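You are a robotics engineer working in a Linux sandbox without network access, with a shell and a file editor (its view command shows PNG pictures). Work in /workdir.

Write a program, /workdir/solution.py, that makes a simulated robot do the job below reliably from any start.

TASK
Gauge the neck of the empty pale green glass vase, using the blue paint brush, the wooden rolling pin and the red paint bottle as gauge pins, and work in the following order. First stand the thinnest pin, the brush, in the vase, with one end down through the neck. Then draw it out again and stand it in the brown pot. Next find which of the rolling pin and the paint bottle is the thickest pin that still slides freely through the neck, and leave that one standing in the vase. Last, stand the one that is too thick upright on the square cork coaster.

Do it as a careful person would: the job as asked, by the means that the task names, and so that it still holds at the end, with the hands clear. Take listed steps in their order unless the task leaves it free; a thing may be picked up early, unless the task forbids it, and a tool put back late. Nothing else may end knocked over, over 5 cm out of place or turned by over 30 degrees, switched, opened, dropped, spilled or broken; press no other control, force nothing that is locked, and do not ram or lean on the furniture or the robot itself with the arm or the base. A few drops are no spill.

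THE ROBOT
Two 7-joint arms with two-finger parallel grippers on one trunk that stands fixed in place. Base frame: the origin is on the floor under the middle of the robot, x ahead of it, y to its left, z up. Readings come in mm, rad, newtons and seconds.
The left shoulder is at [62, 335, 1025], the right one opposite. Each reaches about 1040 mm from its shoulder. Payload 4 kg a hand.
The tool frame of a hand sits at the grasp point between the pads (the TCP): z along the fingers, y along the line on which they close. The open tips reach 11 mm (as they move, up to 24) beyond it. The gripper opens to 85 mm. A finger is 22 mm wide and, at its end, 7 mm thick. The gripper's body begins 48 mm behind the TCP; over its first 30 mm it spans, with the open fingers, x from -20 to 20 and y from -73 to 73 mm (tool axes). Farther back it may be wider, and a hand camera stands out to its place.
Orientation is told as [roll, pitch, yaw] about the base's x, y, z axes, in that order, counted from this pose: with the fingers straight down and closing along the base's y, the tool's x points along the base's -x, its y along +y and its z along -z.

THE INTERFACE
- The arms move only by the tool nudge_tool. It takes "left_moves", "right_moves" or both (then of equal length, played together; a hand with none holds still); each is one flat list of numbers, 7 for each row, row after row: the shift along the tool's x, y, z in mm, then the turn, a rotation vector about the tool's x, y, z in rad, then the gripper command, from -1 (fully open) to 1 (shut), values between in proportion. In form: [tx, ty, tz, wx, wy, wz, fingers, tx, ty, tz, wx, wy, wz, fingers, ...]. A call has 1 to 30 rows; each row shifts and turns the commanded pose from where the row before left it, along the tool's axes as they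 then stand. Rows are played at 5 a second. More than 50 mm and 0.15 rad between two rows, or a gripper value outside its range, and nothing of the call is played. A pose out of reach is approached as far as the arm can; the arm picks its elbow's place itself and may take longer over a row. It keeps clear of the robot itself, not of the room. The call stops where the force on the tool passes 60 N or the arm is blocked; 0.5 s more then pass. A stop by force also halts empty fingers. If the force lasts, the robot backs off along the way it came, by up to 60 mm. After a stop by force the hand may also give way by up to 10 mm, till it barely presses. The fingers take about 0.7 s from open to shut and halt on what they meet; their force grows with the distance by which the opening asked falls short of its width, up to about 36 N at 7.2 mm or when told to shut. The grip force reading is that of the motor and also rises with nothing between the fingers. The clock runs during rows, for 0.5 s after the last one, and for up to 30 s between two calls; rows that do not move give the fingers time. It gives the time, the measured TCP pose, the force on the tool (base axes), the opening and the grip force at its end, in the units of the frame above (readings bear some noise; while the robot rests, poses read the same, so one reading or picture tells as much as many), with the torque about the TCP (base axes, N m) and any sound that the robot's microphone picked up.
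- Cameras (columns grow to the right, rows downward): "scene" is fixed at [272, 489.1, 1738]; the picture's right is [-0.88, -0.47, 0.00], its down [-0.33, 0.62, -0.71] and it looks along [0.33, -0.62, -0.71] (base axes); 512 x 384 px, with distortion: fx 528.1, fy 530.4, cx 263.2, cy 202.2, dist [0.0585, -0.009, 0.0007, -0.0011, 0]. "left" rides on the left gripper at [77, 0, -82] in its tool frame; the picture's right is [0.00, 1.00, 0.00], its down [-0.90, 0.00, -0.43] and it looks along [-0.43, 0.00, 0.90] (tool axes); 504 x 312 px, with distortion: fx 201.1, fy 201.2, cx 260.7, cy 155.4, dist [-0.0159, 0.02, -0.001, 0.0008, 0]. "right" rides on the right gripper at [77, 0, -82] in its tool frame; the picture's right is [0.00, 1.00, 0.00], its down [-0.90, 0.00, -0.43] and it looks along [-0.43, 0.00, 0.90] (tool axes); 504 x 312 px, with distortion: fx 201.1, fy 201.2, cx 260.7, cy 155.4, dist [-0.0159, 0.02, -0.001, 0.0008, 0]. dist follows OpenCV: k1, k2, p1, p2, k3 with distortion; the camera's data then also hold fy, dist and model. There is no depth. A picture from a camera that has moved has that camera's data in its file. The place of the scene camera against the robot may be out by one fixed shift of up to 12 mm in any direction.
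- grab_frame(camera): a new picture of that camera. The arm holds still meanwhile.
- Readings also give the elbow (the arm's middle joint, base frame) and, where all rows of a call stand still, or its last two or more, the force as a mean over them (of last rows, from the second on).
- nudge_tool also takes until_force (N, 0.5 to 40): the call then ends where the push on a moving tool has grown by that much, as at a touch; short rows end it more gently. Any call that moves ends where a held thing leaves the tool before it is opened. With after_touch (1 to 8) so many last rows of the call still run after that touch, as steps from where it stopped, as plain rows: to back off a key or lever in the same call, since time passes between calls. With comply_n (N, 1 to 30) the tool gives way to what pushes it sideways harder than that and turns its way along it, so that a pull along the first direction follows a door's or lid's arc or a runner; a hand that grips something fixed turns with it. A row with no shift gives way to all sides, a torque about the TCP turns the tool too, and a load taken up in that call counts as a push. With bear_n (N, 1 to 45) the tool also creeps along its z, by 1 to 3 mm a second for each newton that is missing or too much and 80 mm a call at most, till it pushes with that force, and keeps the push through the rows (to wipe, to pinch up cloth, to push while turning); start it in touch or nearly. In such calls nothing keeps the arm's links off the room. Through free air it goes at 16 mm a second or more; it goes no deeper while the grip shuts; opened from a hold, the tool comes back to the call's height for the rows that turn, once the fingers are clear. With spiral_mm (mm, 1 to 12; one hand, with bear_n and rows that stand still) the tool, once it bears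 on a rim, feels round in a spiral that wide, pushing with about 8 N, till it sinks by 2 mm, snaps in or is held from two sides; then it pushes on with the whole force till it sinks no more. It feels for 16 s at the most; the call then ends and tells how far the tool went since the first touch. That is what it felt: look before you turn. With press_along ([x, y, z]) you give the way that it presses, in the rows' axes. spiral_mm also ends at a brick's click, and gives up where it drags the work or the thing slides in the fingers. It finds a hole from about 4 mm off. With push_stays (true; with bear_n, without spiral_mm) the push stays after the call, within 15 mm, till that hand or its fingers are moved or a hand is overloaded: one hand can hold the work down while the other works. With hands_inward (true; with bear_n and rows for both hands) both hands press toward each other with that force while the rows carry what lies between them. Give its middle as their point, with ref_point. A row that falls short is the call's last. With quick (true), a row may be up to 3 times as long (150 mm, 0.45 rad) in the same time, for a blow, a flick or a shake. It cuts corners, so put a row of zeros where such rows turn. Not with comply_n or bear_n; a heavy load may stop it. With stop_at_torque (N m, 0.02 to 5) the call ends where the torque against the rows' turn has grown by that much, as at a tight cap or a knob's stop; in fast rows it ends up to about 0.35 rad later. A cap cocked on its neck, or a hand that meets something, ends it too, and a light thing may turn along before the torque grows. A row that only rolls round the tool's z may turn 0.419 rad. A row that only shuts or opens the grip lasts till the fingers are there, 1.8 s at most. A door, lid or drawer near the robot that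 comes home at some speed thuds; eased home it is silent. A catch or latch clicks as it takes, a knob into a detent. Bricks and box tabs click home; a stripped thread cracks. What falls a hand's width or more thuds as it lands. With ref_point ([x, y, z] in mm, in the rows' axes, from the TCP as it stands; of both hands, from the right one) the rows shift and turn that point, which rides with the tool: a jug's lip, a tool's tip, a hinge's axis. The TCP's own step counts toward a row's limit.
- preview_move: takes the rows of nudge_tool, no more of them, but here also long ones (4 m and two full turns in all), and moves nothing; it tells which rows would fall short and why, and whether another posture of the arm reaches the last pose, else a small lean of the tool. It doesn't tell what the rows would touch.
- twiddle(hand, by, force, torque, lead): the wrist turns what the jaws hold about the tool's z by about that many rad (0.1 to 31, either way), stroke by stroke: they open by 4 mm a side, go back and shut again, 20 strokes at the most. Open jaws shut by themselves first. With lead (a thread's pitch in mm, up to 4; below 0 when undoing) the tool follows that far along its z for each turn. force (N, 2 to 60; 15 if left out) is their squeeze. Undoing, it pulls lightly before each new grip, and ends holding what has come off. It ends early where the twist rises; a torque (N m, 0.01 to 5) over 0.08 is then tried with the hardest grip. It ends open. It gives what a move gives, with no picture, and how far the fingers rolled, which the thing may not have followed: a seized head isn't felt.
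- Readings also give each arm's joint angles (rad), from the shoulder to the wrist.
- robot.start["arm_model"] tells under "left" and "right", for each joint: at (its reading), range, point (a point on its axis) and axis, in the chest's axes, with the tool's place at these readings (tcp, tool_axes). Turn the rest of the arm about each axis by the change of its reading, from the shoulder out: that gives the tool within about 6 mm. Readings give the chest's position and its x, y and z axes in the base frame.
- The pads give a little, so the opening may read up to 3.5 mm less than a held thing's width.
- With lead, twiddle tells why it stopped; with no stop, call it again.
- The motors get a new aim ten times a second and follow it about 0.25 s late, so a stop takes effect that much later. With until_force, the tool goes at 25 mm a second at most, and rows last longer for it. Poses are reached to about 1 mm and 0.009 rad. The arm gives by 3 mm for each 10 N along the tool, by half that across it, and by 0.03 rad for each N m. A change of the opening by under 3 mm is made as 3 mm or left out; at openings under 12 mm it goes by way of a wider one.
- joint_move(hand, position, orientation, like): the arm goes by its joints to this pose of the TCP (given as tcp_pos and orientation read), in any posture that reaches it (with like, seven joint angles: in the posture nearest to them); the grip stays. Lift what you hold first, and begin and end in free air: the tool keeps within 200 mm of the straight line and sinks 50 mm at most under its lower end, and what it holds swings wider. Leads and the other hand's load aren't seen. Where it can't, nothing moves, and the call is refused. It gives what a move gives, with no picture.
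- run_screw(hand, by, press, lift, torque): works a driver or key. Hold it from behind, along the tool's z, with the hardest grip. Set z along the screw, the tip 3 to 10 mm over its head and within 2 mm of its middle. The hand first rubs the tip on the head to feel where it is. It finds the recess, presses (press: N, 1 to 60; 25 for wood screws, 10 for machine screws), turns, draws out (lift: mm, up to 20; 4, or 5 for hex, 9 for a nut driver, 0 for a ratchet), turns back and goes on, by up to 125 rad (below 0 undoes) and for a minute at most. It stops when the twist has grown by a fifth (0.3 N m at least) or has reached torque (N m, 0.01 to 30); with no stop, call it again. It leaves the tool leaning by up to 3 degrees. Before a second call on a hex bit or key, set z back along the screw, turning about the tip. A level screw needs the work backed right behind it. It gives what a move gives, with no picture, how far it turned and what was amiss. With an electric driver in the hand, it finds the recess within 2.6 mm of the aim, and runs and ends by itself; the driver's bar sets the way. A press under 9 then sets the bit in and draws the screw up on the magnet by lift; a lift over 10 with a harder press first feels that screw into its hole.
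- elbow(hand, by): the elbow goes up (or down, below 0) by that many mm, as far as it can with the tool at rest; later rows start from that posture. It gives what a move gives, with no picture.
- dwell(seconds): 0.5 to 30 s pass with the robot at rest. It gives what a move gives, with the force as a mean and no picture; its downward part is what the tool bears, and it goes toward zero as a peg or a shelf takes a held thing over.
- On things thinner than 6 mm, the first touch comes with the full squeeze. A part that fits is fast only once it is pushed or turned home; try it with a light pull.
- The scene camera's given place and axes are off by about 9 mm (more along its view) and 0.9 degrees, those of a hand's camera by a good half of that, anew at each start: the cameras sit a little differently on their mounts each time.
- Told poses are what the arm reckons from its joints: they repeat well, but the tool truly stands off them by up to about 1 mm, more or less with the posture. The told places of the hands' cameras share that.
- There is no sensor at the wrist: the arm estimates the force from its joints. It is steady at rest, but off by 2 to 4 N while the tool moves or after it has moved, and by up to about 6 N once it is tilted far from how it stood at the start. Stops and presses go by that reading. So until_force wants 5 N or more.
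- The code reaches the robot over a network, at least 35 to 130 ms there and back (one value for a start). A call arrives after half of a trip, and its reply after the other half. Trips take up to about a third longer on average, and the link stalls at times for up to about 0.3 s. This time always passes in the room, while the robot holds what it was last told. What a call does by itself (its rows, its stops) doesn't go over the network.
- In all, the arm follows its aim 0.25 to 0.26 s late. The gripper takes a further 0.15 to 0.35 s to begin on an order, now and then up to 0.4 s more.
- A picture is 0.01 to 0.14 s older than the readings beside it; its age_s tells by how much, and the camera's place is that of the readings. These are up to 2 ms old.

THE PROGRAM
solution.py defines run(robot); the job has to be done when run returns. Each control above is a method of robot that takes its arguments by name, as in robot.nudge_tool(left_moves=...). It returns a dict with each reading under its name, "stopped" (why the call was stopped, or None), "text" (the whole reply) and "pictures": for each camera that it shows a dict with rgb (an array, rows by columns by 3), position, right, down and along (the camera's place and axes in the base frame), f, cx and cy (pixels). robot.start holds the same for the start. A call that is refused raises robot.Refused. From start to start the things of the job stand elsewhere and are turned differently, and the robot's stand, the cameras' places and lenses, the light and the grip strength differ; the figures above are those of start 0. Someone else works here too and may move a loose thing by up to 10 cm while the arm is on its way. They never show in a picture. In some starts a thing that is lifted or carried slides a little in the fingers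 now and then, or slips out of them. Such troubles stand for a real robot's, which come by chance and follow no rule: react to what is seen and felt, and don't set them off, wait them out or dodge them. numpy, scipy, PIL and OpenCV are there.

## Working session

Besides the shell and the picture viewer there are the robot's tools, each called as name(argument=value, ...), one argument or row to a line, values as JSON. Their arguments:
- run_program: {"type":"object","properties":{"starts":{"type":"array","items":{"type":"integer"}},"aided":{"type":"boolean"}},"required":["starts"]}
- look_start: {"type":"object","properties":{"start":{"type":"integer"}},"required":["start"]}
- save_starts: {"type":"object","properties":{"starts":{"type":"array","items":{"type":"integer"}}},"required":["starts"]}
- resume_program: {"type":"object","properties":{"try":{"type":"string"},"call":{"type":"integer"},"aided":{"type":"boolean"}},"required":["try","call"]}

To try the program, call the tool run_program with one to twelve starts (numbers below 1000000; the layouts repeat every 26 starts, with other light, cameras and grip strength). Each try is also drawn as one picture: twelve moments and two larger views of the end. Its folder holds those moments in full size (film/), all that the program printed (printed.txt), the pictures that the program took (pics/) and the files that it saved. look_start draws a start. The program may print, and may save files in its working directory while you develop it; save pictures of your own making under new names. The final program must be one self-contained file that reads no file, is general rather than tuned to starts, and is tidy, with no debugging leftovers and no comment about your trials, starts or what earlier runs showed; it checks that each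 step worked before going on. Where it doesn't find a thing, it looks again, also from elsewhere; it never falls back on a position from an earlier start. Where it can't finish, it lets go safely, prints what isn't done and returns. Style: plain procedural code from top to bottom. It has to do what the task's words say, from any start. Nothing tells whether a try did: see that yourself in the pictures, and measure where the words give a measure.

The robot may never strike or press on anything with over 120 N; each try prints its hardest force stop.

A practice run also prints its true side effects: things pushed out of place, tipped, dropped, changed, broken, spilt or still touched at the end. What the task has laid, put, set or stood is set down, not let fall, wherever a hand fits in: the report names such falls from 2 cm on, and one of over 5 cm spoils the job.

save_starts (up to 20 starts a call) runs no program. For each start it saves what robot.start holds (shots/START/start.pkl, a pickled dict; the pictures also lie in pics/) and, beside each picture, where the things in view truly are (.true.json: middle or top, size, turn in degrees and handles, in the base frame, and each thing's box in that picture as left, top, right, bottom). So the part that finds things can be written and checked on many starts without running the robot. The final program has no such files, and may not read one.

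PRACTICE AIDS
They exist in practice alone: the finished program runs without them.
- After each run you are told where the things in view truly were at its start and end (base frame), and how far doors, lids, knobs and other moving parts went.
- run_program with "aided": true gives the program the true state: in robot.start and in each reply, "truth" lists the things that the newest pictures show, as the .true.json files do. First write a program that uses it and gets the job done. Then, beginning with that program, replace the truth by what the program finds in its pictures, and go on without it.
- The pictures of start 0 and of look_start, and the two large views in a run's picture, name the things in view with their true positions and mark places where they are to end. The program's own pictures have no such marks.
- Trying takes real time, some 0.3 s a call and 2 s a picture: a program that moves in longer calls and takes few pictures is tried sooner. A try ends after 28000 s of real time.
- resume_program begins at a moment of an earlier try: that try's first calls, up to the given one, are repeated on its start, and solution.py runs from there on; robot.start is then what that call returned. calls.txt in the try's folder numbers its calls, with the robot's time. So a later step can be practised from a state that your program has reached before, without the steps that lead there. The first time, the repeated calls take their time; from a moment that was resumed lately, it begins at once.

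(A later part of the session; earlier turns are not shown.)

run_program(
  starts=[76,78,79,80,81,82,83,84,85,86,87,88],
)

```text
start 76: the program ran to its end; ended at 506 s after 326 calls; force stops 0; side effects: none; picture: runs/022_start76/film.png
truly, at the start (base frame, mm): paint brush middle [572.0, 7.0, 934.0], turned -143.0 degrees; daisy vase top [561.0, 162.0, 935.0], turned 58.0 degrees; pinch pot top [516.0, 51.0, 935.0], turned -47.0 degrees; rolling pin middle [781.0, -163.0, 947.0], turned -45.0 degrees; paint bottle middle [767.0, -281.0, 1016.0], turned 107.0 degrees; cork coaster middle [738.0, 118.0, 932.0], turned 30.0 degrees; daisy vase middle [561.0, 162.0, 998.0], turned 58.0 degrees; glazed pot middle [516.0, 51.0, 965.0], turned -47.0 degrees
truly, at the end (base frame, mm): paint brush middle [563.0, 49.0, 1027.0], turned -2.0 degrees; daisy vase top [561.0, 162.0, 935.0], turned 58.0 degrees; pinch pot top [516.0, 51.0, 935.0], turned -47.0 degrees; rolling pin middle [561.0, 161.0, 1075.0], turned -151.0 degrees; paint bottle middle [734.0, 118.0, 1020.0], turned -151.0 degrees; cork coaster middle [738.0, 118.0, 932.0], turned 30.0 degrees; glazed pot middle [516.0, 51.0, 965.0], turned -47.0 degrees; daisy vase middle [561.0, 162.0, 998.0], turned 58.0 degrees
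Done: find the things.
Done: stand the brush in the vase.
Done: draw the brush out and stand it in the pot.
The bottle is too thick: the neck stops it 12 mm down.
Done: try the bottle in the neck.
Done: put the bottle aside.
Done: slide the rolling pin through the neck and leave it in the vase.
Done: stand the bottle on the coaster.
Done: check the result with the hands clear.

start 78: the program ran to its end; ended at 500 s after 341 calls; force stops 0; side effects: none; picture: runs/022_start78/film.png
truly, at the start (base frame, mm): paint brush middle [686.0, -14.0, 934.0], turned -143.0 degrees; daisy vase top [510.0, 98.0, 935.0], turned -116.0 degrees; pinch pot top [525.0, -130.0, 935.0], turned 143.0 degrees; rolling pin middle [764.0, -126.0, 947.0], turned -124.0 degrees; paint bottle middle [806.0, -280.0, 1016.0], turned -137.0 degrees; cork coaster middle [919.0, -138.0, 932.0], turned 57.0 degrees; daisy vase middle [510.0, 98.0, 998.0], turned -116.0 degrees; glazed pot middle [525.0, -130.0, 965.0], turned 143.0 degrees; bunch of daisies middle [694.0, 424.0, 948.0], turned -45.0 degrees
truly, at the end (base frame, mm): paint brush middle [551.0, -167.0, 1029.0], turned -57.0 degrees; daisy vase top [510.0, 98.0, 935.0], turned -116.0 degrees; pinch pot top [525.0, -130.0, 935.0], turned 143.0 degrees; rolling pin middle [511.0, 97.0, 1075.0], turned 105.0 degrees; paint bottle middle [920.0, -139.0, 1020.0], turned -125.0 degrees; cork coaster middle [919.0, -138.0, 932.0], turned 57.0 degrees; daisy vase middle [510.0, 98.0, 998.0], turned -116.0 degrees; glazed pot middle [525.0, -130.0, 965.0], turned 143.0 degrees
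Done: find the things.
Done: stand the brush in the vase.
Done: draw the brush out and stand it in the pot.
The bottle is too thick: the neck stops it 13 mm down.
Done: try the bottle in the neck.
Done: put the bottle aside.
Mishap: the rolling pin has moved.
Done: slide the rolling pin through the neck and leave it in the vase.
Done: stand the bottle on the coaster.
Done: check the result with the hands clear.

start 79: the program ran to its end; ended at 501 s after 328 calls; force stops 0; side effects: none; picture: runs/022_start79/film.png
truly, at the start (base frame, mm): paint brush middle [610.0, -58.0, 934.0], turned -124.0 degrees; daisy vase top [571.0, 179.0, 935.0], turned -12.0 degrees; pinch pot top [474.0, 40.0, 935.0], turned 178.0 degrees; rolling pin middle [648.0, -113.0, 947.0], turned -139.0 degrees; paint bottle middle [740.0, -275.0, 1016.0], turned 169.0 degrees; cork coaster middle [828.0, -147.0, 932.0], turned -170.0 degrees; glazed pot middle [474.0, 40.0, 965.0], turned 178.0 degrees; daisy vase middle [571.0, 179.0, 998.0], turned -12.0 degrees
truly, at the end (base frame, mm): paint brush middle [427.0, 40.0, 1027.0], turned 179.0 degrees; daisy vase top [571.0, 179.0, 935.0], turned -12.0 degrees; pinch pot top [474.0, 40.0, 935.0], turned 178.0 degrees; rolling pin middle [569.0, 179.0, 1075.0], turned 2.0 degrees; paint bottle middle [829.0, -147.0, 1020.0], turned 176.0 degrees; cork coaster middle [828.0, -148.0, 932.0], turned -170.0 degrees; glazed pot middle [474.0, 40.0, 965.0], turned 178.0 degrees; daisy vase middle [571.0, 179.0, 998.0], turned -12.0 degrees; bunch of daisies middle [694.0, 424.0, 948.0], turned -45.0 degrees
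Done: find the things.
Done: stand the brush in the vase.
Done: draw the brush out and stand it in the pot.
The bottle is too thick: the neck stops it 13 mm down.
Done: try the bottle in the neck.
Done: put the bottle aside.
Done: slide the rolling pin through the neck and leave it in the vase.
Done: stand the bottle on the coaster.
Done: check the result with the hands clear.

start 80: the program ran to its end; ended at 490 s after 334 calls; force stops 0; side effects: none; picture: runs/022_start80/film.png
truly, at the start (base frame, mm): paint brush middle [650.0, 9.0, 934.0], turned -148.0 degrees; daisy vase top [639.0, 166.0, 935.0], turned -55.0 degrees; pinch pot top [476.0, 12.0, 935.0], turned -177.0 degrees; rolling pin middle [862.0, 38.0, 947.0], turned 144.0 degrees; paint bottle middle [764.0, -187.0, 1016.0], turned 177.0 degrees; cork coaster middle [718.0, -68.0, 932.0], turned 34.0 degrees; glazed pot middle [476.0, 12.0, 965.0], turned -177.0 degrees; daisy vase middle [639.0, 166.0, 998.0], turned -55.0 degrees; bunch of daisies middle [729.0, 459.0, 948.0], turned -45.0 degrees
truly, at the end (base frame, mm): paint brush middle [456.0, 52.0, 1029.0], turned 118.0 degrees; daisy vase top [638.0, 166.0, 935.0], turned -55.0 degrees; pinch pot top [476.0, 12.0, 935.0], turned -177.0 degrees; rolling pin middle [637.0, 166.0, 1075.0], turned -18.0 degrees; paint bottle middle [719.0, -66.0, 1020.0], turned -176.0 degrees; cork coaster middle [719.0, -68.0, 932.0], turned 34.0 degrees; glazed pot middle [476.0, 12.0, 965.0], turned -177.0 degrees; daisy vase middle [638.0, 166.0, 998.0], turned -55.0 degrees
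Done: find the things.
Done: stand the brush in the vase.
Done: draw the brush out and stand it in the pot.
The bottle is too thick: the neck stops it 14 mm down.
Done: try the bottle in the neck.
Done: put the bottle aside.
Mishap: the rolling pin has moved.
Done: slide the rolling pin through the neck and leave it in the vase.
Done: stand the bottle on the coaster.
Done: check the result with the hands clear.

start 81: the program ran to its end; ended at 482 s after 319 calls; force stops 0; side effects: none; picture: runs/022_start81/film.png
truly, at the start (base frame, mm): paint brush middle [678.0, -162.0, 933.0], turned -47.0 degrees; daisy vase top [663.0, 258.0, 935.0], turned -162.0 degrees; rolling pin middle [760.0, 73.0, 947.0], turned 82.0 degrees; paint bottle middle [951.0, -46.0, 1016.0], turned -131.0 degrees; cork coaster middle [799.0, -169.0, 932.0], turned -23.0 degrees; glazed pot middle [487.0, 131.0, 965.0], turned 131.0 degrees; daisy vase middle [663.0, 258.0, 998.0], turned -162.0 degrees
truly, at the end (base frame, mm): paint brush middle [514.0, 94.0, 1028.0], turned -55.0 degrees; daisy vase top [663.0, 258.0, 935.0], turned -162.0 degrees; pinch pot top [487.0, 131.0, 935.0], turned 131.0 degrees; rolling pin middle [664.0, 257.0, 1075.0], turned -168.0 degrees; paint bottle middle [799.0, -170.0, 1020.0], turned -135.0 degrees; cork coaster middle [799.0, -169.0, 932.0], turned -23.0 degrees; glazed pot middle [487.0, 131.0, 965.0], turned 131.0 degrees; daisy vase middle [663.0, 258.0, 998.0], turned -162.0 degrees
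Done: find the things.
Done: stand the brush in the vase.
Done: draw the brush out and stand it in the pot.
The bottle is too thick: the neck stops it 14 mm down.
Done: try the bottle in the neck.
Done: put the bottle aside.
Done: slide the rolling pin through the neck and leave it in the vase.
Done: stand the bottle on the coaster.
Done: check the result with the hands clear.

start 82: the program ran to its end; ended at 482 s after 325 calls; force stops 0; side effects: none; picture: runs/022_start82/film.png
truly, at the start (base frame, mm): paint brush middle [664.0, -20.0, 934.0], turned -130.0 degrees; daisy vase top [636.0, 98.0, 935.0], turned -18.0 degrees; pinch pot top [540.0, 26.0, 935.0], turned 64.0 degrees; rolling pin middle [815.0, 84.0, 947.0], turned 126.0 degrees; paint bottle middle [792.0, -255.0, 1016.0], turned -162.0 degrees; cork coaster middle [832.0, -86.0, 932.0], turned -20.0 degrees; glazed pot middle [540.0, 26.0, 965.0], turned 64.0 degrees; daisy vase middle [636.0, 98.0, 998.0], turned -18.0 degrees
truly, at the end (base frame, mm): paint brush middle [560.0, -13.0, 1029.0], turned -59.0 degrees; pinch pot top [539.0, 28.0, 935.0], turned 64.0 degrees; rolling pin middle [637.0, 97.0, 1075.0], turned -159.0 degrees; paint bottle middle [833.0, -85.0, 1020.0], turned -138.0 degrees; cork coaster middle [832.0, -86.0, 932.0], turned -20.0 degrees; glazed pot middle [539.0, 28.0, 965.0], turned 64.0 degrees; daisy vase middle [636.0, 98.0, 998.0], turned -18.0 degrees
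Done: find the things.
Done: stand the brush in the vase.
Done: draw the brush out and stand it in the pot.
The bottle is too thick: the neck stops it 12 mm down.
Done: try the bottle in the neck.
Done: put the bottle aside.
Done: slide the rolling pin through the neck and leave it in the vase.
Done: stand the bottle on the coaster.
Done: check the result with the hands clear.

start 83: the program ran to its end; ended at 446 s after 312 calls; force stops 0; side effects: none; picture: runs/022_start83/film.png
truly, at the start (base frame, mm): paint brush middle [608.0, 29.0, 934.0], turned 45.0 degrees; daisy vase top [575.0, 124.0, 935.0], turned -126.0 degrees; pinch pot top [411.0, 112.0, 935.0], turned 124.0 degrees; rolling pin middle [688.0, 29.0, 947.0], turned -131.0 degrees; paint bottle middle [695.0, -114.0, 1016.0], turned -150.0 degrees; cork coaster middle [931.0, -68.0, 932.0], turned -121.0 degrees; glazed pot middle [411.0, 112.0, 965.0], turned 124.0 degrees; daisy vase middle [575.0, 124.0, 998.0], turned -126.0 degrees
truly, at the end (base frame, mm): paint brush middle [435.0, 73.0, 1029.0], turned 122.0 degrees; daisy vase top [575.0, 124.0, 935.0], turned -126.0 degrees; pinch pot top [411.0, 112.0, 935.0], turned 124.0 degrees; rolling pin middle [576.0, 125.0, 1075.0], turned -101.0 degrees; paint bottle middle [931.0, -70.0, 1020.0], turned -146.0 degrees; cork coaster middle [931.0, -68.0, 932.0], turned -121.0 degrees; glazed pot middle [411.0, 112.0, 965.0], turned 124.0 degrees; daisy vase middle [575.0, 124.0, 998.0], turned -126.0 degrees
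Done: find the things.
Done: stand the brush in the vase.
Done: draw the brush out and stand it in the pot.
The bottle is too thick: the neck stops it 13 mm down.
Done: try the bottle in the neck.
Done: put the bottle aside.
Done: slide the rolling pin through the neck and leave it in the vase.
Done: stand the bottle on the coaster.
Done: check the result with the hands clear.

start 84: the program ran to its end; ended at 494 s after 334 calls; force stops 0; side effects: none; picture: runs/022_start84/film.png
truly, at the start (base frame, mm): paint brush middle [652.0, 24.0, 934.0], turned 12.0 degrees; daisy vase top [674.0, 284.0, 935.0], turned -150.0 degrees; pinch pot top [529.0, 69.0, 935.0], turned 44.0 degrees; rolling pin middle [778.0, 0.0, 947.0], turned 45.0 degrees; paint bottle middle [790.0, -94.0, 1016.0], turned 15.0 degrees; cork coaster middle [880.0, -187.0, 932.0], turned 141.0 degrees; glazed pot middle [529.0, 69.0, 965.0], turned 44.0 degrees; daisy vase middle [674.0, 284.0, 998.0], turned -150.0 degrees
truly, at the end (base frame, mm): paint brush middle [575.0, 71.0, 1028.0], turned 1.0 degrees; daisy vase top [674.0, 284.0, 935.0], turned -150.0 degrees; pinch pot top [529.0, 69.0, 935.0], turned 44.0 degrees; rolling pin middle [675.0, 282.0, 1075.0], turned -101.0 degrees; paint bottle middle [882.0, -187.0, 1020.0], turned 16.0 degrees; cork coaster middle [880.0, -187.0, 932.0], turned 141.0 degrees; glazed pot middle [529.0, 69.0, 965.0], turned 44.0 degrees; daisy vase middle [674.0, 284.0, 998.0], turned -150.0 degrees
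Done: find the things.
Done: stand the brush in the vase.
Done: draw the brush out and stand it in the pot.
The bottle is too thick: the neck stops it 14 mm down.
Done: try the bottle in the neck.
Done: put the bottle aside.
Mishap: the rolling pin has moved.
Done: slide the rolling pin through the neck and leave it in the vase.
Done: stand the bottle on the coaster.
Done: check the result with the hands clear.

start 85: the program ran to its end; ended at 495 s after 320 calls; force stops 0; side effects: none; picture: runs/022_start85/film.png
truly, at the start (base frame, mm): paint brush middle [644.0, -103.0, 934.0], turned 61.0 degrees; daisy vase top [729.0, 120.0, 935.0], turned -51.0 degrees; pinch pot top [581.0, 77.0, 935.0], turned 100.0 degrees; rolling pin middle [778.0, -71.0, 947.0], turned 45.0 degrees; paint bottle middle [790.0, -267.0, 1016.0], turned -24.0 degrees; cork coaster middle [861.0, -120.0, 932.0], turned -65.0 degrees; glazed pot middle [581.0, 77.0, 965.0], turned 100.0 degrees; daisy vase middle [729.0, 120.0, 998.0], turned -51.0 degrees
truly, at the end (base frame, mm): paint brush middle [559.0, 117.0, 1029.0], turned 120.0 degrees; daisy vase top [729.0, 120.0, 935.0], turned -51.0 degrees; pinch pot top [581.0, 77.0, 935.0], turned 100.0 degrees; rolling pin middle [728.0, 121.0, 1075.0], turned 149.0 degrees; paint bottle middle [864.0, -120.0, 1020.0], turned 5.0 degrees; cork coaster middle [861.0, -119.0, 932.0], turned -65.0 degrees; glazed pot middle [581.0, 77.0, 965.0], turned 100.0 degrees; daisy vase middle [729.0, 120.0, 998.0], turned -51.0 degrees
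Done: find the things.
Done: stand the brush in the vase.
Done: draw the brush out and stand it in the pot.
The bottle is too thick: the neck stops it 15 mm down.
Done: try the bottle in the neck.
Done: put the bottle aside.
Done: slide the rolling pin through the neck and leave it in the vase.
Done: stand the bottle on the coaster.
Done: check the result with the hands clear.

start 86: the program ran to its end; ended at 527 s after 349 calls; force stops 0; side effects: none; picture: runs/022_start86/film.png
truly, at the start (base frame, mm): paint brush middle [652.0, 113.0, 934.0], turned 137.0 degrees; daisy vase top [649.0, 265.0, 935.0], turned 56.0 degrees; pinch pot top [554.0, 106.0, 935.0], turned 7.0 degrees; rolling pin middle [812.0, 13.0, 947.0], turned -124.0 degrees; paint bottle middle [801.0, -168.0, 1016.0], turned -109.0 degrees; cork coaster middle [944.0, -109.0, 932.0], turned 102.0 degrees; glazed pot middle [554.0, 106.0, 965.0], turned 7.0 degrees; daisy vase middle [649.0, 265.0, 998.0], turned 56.0 degrees
truly, at the end (base frame, mm): paint brush middle [576.0, 67.0, 1031.0], turned 119.0 degrees; pinch pot top [554.0, 107.0, 935.0], turned 7.0 degrees; rolling pin middle [648.0, 266.0, 1075.0], turned -91.0 degrees; paint bottle middle [945.0, -108.0, 1020.0], turned -105.0 degrees; cork coaster middle [944.0, -109.0, 932.0], turned 102.0 degrees; glazed pot middle [554.0, 107.0, 965.0], turned 7.0 degrees; daisy vase middle [649.0, 265.0, 998.0], turned 56.0 degrees
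Done: find the things.
Done: stand the brush in the vase.
Done: draw the brush out and stand it in the pot.
Mishap: the bottle slipped out of the fingers.
The bottle is too thick: the neck stops it 13 mm down.
Done: try the bottle in the neck.
Done: put the bottle aside.
Done: slide the rolling pin through the neck and leave it in the vase.
Done: stand the bottle on the coaster.
Done: check the result with the hands clear.

start 87: the program ran to its end; ended at 507 s after 336 calls; force stops 0; side effects: none; picture: runs/022_start87/film.png
truly, at the start (base frame, mm): paint brush middle [689.0, 52.0, 934.0], turned 66.0 degrees; daisy vase top [573.0, 128.0, 935.0], turned 126.0 degrees; rolling pin middle [707.0, -71.0, 947.0], turned 45.0 degrees; paint bottle middle [648.0, -215.0, 1016.0], turned 125.0 degrees; cork coaster middle [847.0, -62.0, 932.0], turned -32.0 degrees; glazed pot middle [392.0, 29.0, 965.0], turned -134.0 degrees; daisy vase middle [573.0, 128.0, 998.0], turned 126.0 degrees
truly, at the end (base frame, mm): paint brush middle [372.0, 69.0, 1031.0], turned -61.0 degrees; daisy vase top [573.0, 128.0, 935.0], turned 126.0 degrees; pinch pot top [393.0, 28.0, 935.0], turned -134.0 degrees; rolling pin middle [574.0, 129.0, 1075.0], turned 174.0 degrees; paint bottle middle [850.0, -62.0, 1020.0], turned 142.0 degrees; cork coaster middle [847.0, -62.0, 932.0], turned -31.0 degrees; glazed pot middle [393.0, 28.0, 965.0], turned -134.0 degrees; daisy vase middle [573.0, 128.0, 998.0], turned 126.0 degrees
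Done: find the things.
Done: stand the brush in the vase.
Done: draw the brush out and stand it in the pot.
The bottle is too thick: the neck stops it 13 mm down.
Done: try the bottle in the neck.
Done: put the bottle aside.
Mishap: the rolling pin has moved.
Done: slide the rolling pin through the neck and leave it in the vase.
Done: stand the bottle on the coaster.
Done: check the result with the hands clear.

start 88: the program ran to its end; ended at 578 s after 366 calls; force stops 0; side effects: none; picture: runs/022_start88/film.png
truly, at the start (base frame, mm): paint brush middle [524.0, -33.0, 934.0], turned -113.0 degrees; daisy vase top [629.0, 142.0, 935.0], turned 119.0 degrees; pinch pot top [395.0, 26.0, 935.0], turned -127.0 degrees; rolling pin middle [666.0, -95.0, 947.0], turned -151.0 degrees; paint bottle middle [714.0, -246.0, 1016.0], turned 107.0 degrees; cork coaster middle [919.0, -113.0, 932.0], turned -78.0 degrees; glazed pot middle [395.0, 26.0, 965.0], turned -127.0 degrees; daisy vase middle [629.0, 142.0, 998.0], turned 119.0 degrees
truly, at the end (base frame, mm): paint brush middle [372.0, 65.0, 1029.0], turned 120.0 degrees; daisy vase top [629.0, 142.0, 935.0], turned 119.0 degrees; pinch pot top [395.0, 26.0, 935.0], turned -127.0 degrees; rolling pin middle [629.0, 141.0, 1075.0], turned 28.0 degrees; paint bottle middle [920.0, -113.0, 1020.0], turned 79.0 degrees; cork coaster middle [919.0, -113.0, 932.0], turned -78.0 degrees; daisy vase middle [629.0, 142.0, 998.0], turned 119.0 degrees; glazed pot middle [395.0, 26.0, 965.0], turned -127.0 degrees; bunch of daisies middle [694.0, 424.0, 948.0], turned -45.0 degrees
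Done: find the things.
Done: stand the brush in the vase.
Done: draw the brush out and stand it in the pot.
The bottle is too thick: the neck stops it 13 mm down.
Done: try the bottle in the neck.
Done: put the bottle aside.
Done: slide the rolling pin through the neck and leave it in the vase.
Mishap: the bottle slipped out of the fingers.
Done: stand the bottle on the coaster.
Done: check the result with the hands clear.
```

View /workdir/runs/022_start88/film.png

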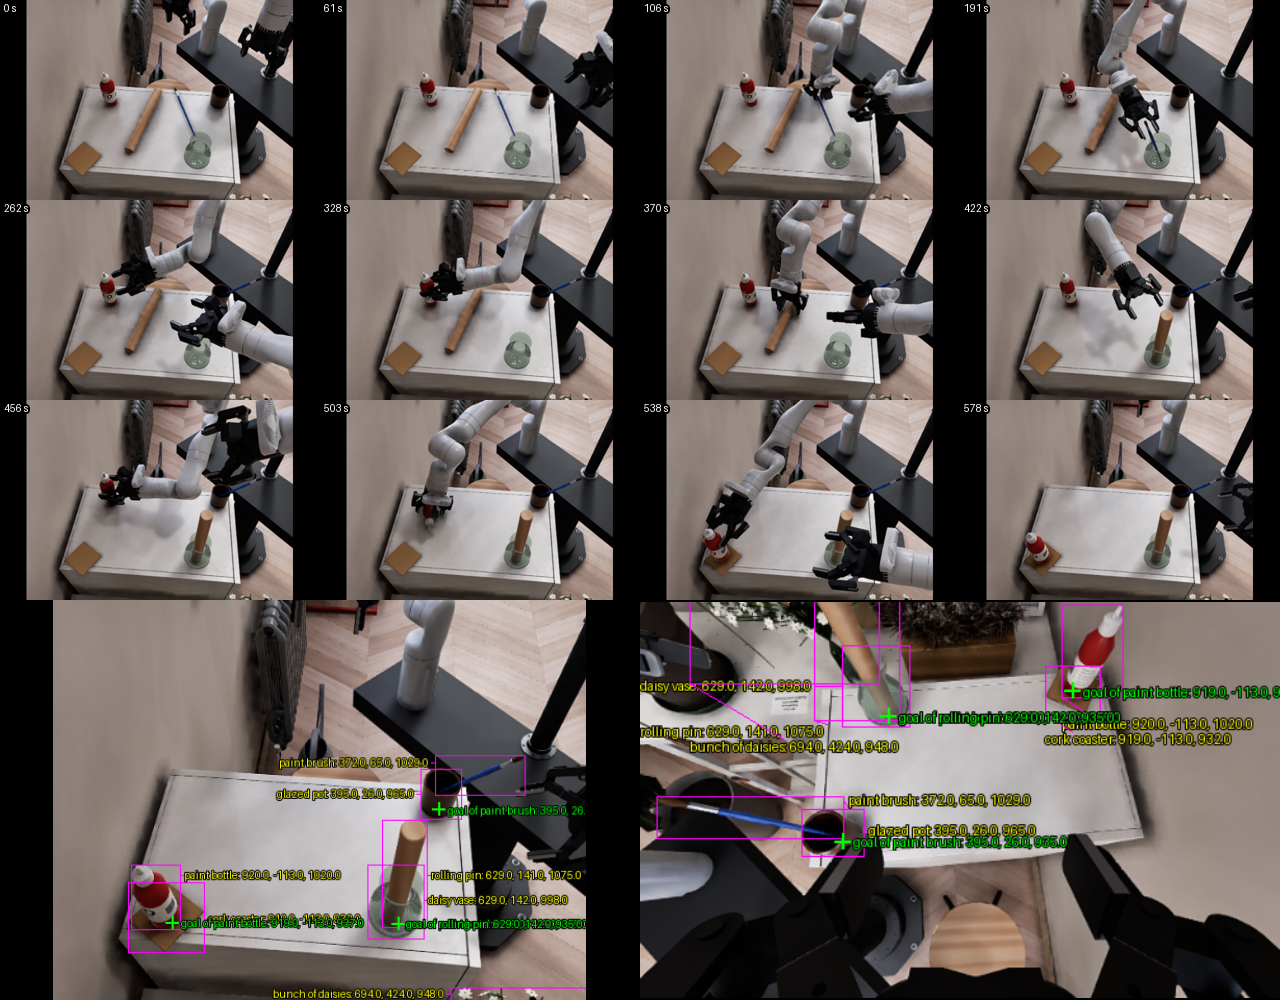

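```bash
cd /workdir && cp solution.py dev/solution_022.py && ls runs/022_start88 runs/022_start88/film; grep -n -i -B3 -A3 'left the\|thud' runs/022_start88/calls.txt | cut -c1-250 | head -30; head -5 runs/022_start88/calls.txt | cut -c1-200
```

```text
runs/022_start88:
calls.txt
film
film.png
pics
printed.txt
solution.py

runs/022_start88/film:
00_0s.png
01_61s.png
02_106s.png
03_191s.png
04_262s.png
05_328s.png
06_370s.png
07_422s.png
08_456s.png
09_503s.png
10_538s.png
11_578s.png
1 0.1 s grab_frame
2 0.2 s grab_frame
3 0.3 s grab_frame
4 1.1 s nudge_tool
5 2.3 s nudge_tool
```

```bash
cd /workdir && python - <<'P'
import glob,cv2,numpy as np,re
def t_of(run):
    return {int(l.split()[0]):float(l.split()[1]) for l in open(f'runs/{run}/calls.txt') if l[0].isdigit()}
ims=[]
for run,lo,hi in (('022_start88',455,512),('022_start86',235,300)):
    fs=sorted(glob.glob(f'runs/{run}/pics/*_scene.png'))
    import json
    rows=[]
    for f in fs:
        j=json.load(open(f[:-4]+'.json'));rows.append((f,j.get('time')))
    print(run,len(fs),list(j.keys()))
    T=t_of(run)
    sel=[f for f in fs if lo<=T.get(int(re.search(r'(\d+)_scene',f)[1]),0)<=hi]
    print([(re.search(r'(\d+)_scene',f)[1],T.get(int(re.search(r'(\d+)_scene',f)[1]))) for f in sel])
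    sel=[sel[i] for i in np.linspace(0,len(sel)-1,6).astype(int)]
    for f in sel:
        im=cv2.resize(cv2.imread(f),(427,320));cv2.putText(im,f[9:16]+' '+f[-13:-10],(5,18),0,0.6,(0,255,255),2);ims.append(im)
cv2.imwrite('dev/v.png',np.vstack([np.hstack(ims[i:i+3]) for i in range(0,12,3)]))
P
```

```text
022_start88 61 ['position', 'right', 'down', 'along', 'f', 'cx', 'cy', 'fy', 'dist', 'model', 'age_s']
[('288', 455.2), ('296', 468.0), ('299', 472.4), ('312', 495.4), ('316', 499.0), ('320', 503.1)]
022_start86 60 ['position', 'right', 'down', 'along', 'f', 'cx', 'cy', 'fy', 'dist', 'model', 'age_s']
[('156', 238.7), ('163', 243.0), ('171', 257.0), ('174', 263.2), ('182', 272.8), ('186', 276.7), ('190', 281.1), ('202', 299.1)]
```

View /workdir/dev/v.png

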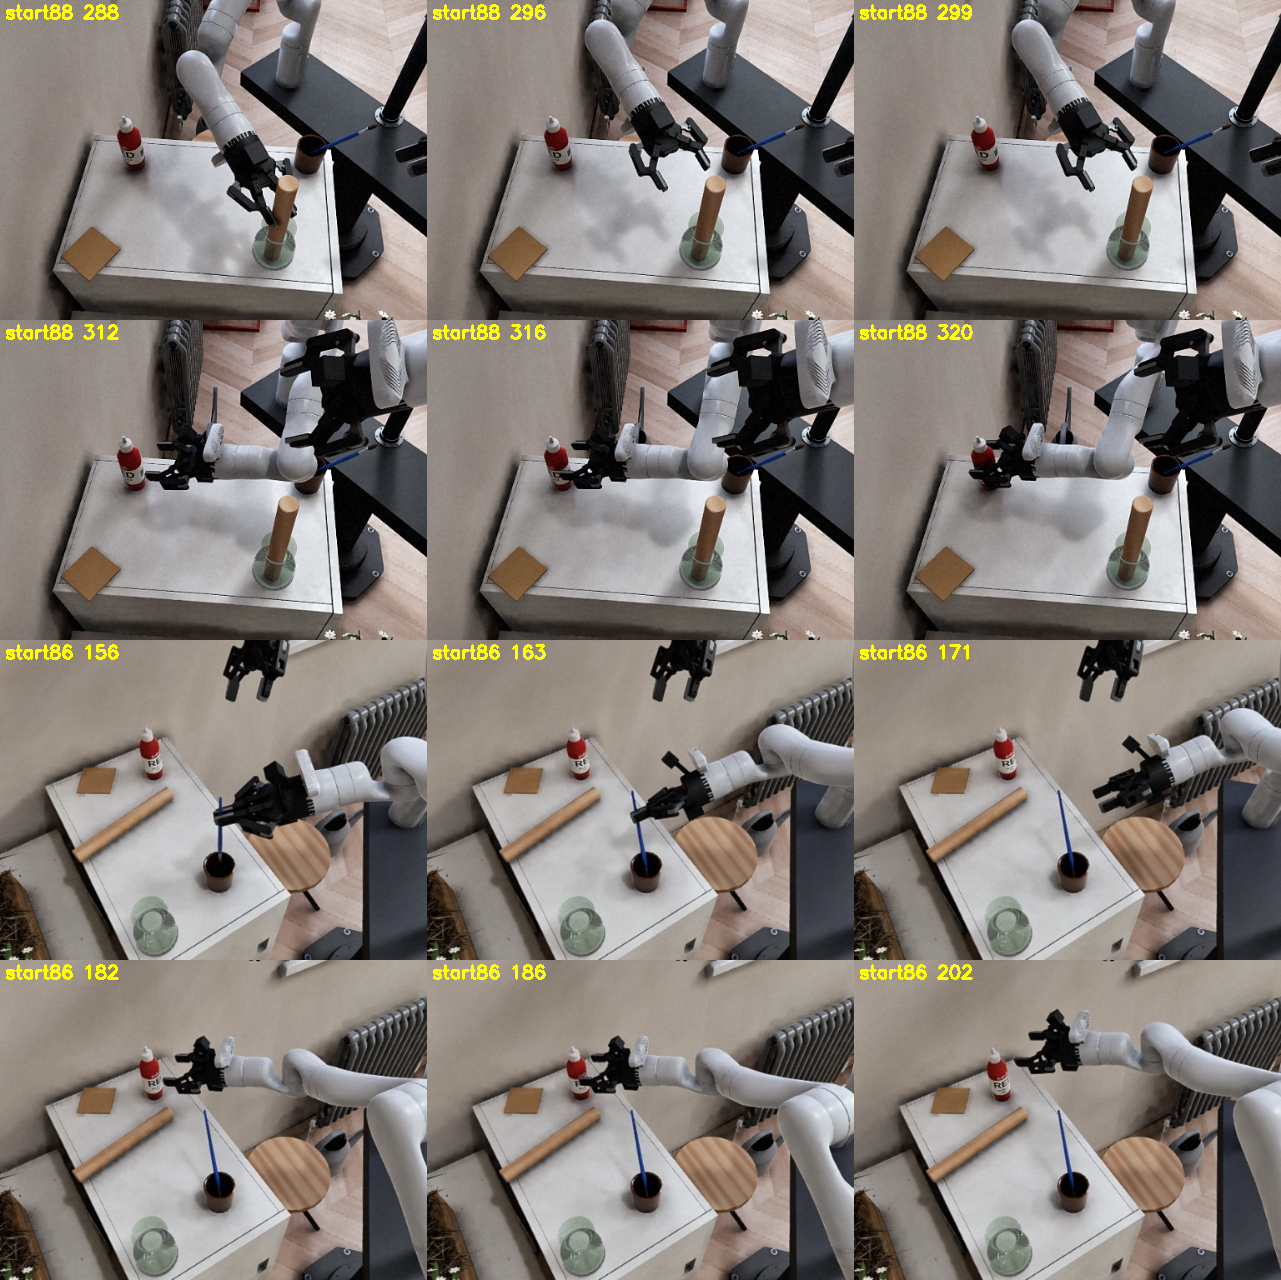

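```bash
cd /workdir && python - <<'P'
import glob,cv2,numpy as np,re
fs=[f for f in sorted(glob.glob('runs/022_start88/pics/*_scene.png')) if int(f[-13:-10])>320][:6]
ims=[]
for f in fs:
    im=cv2.resize(cv2.imread(f),(427,320));cv2.putText(im,f[-13:-10],(5,18),0,0.6,(0,255,255),2);ims.append(im)
cv2.imwrite('dev/v.png',np.vstack([np.hstack(ims[i:i+3]) for i in range(0,6,3)]))
P
```

```text
(no output)
```

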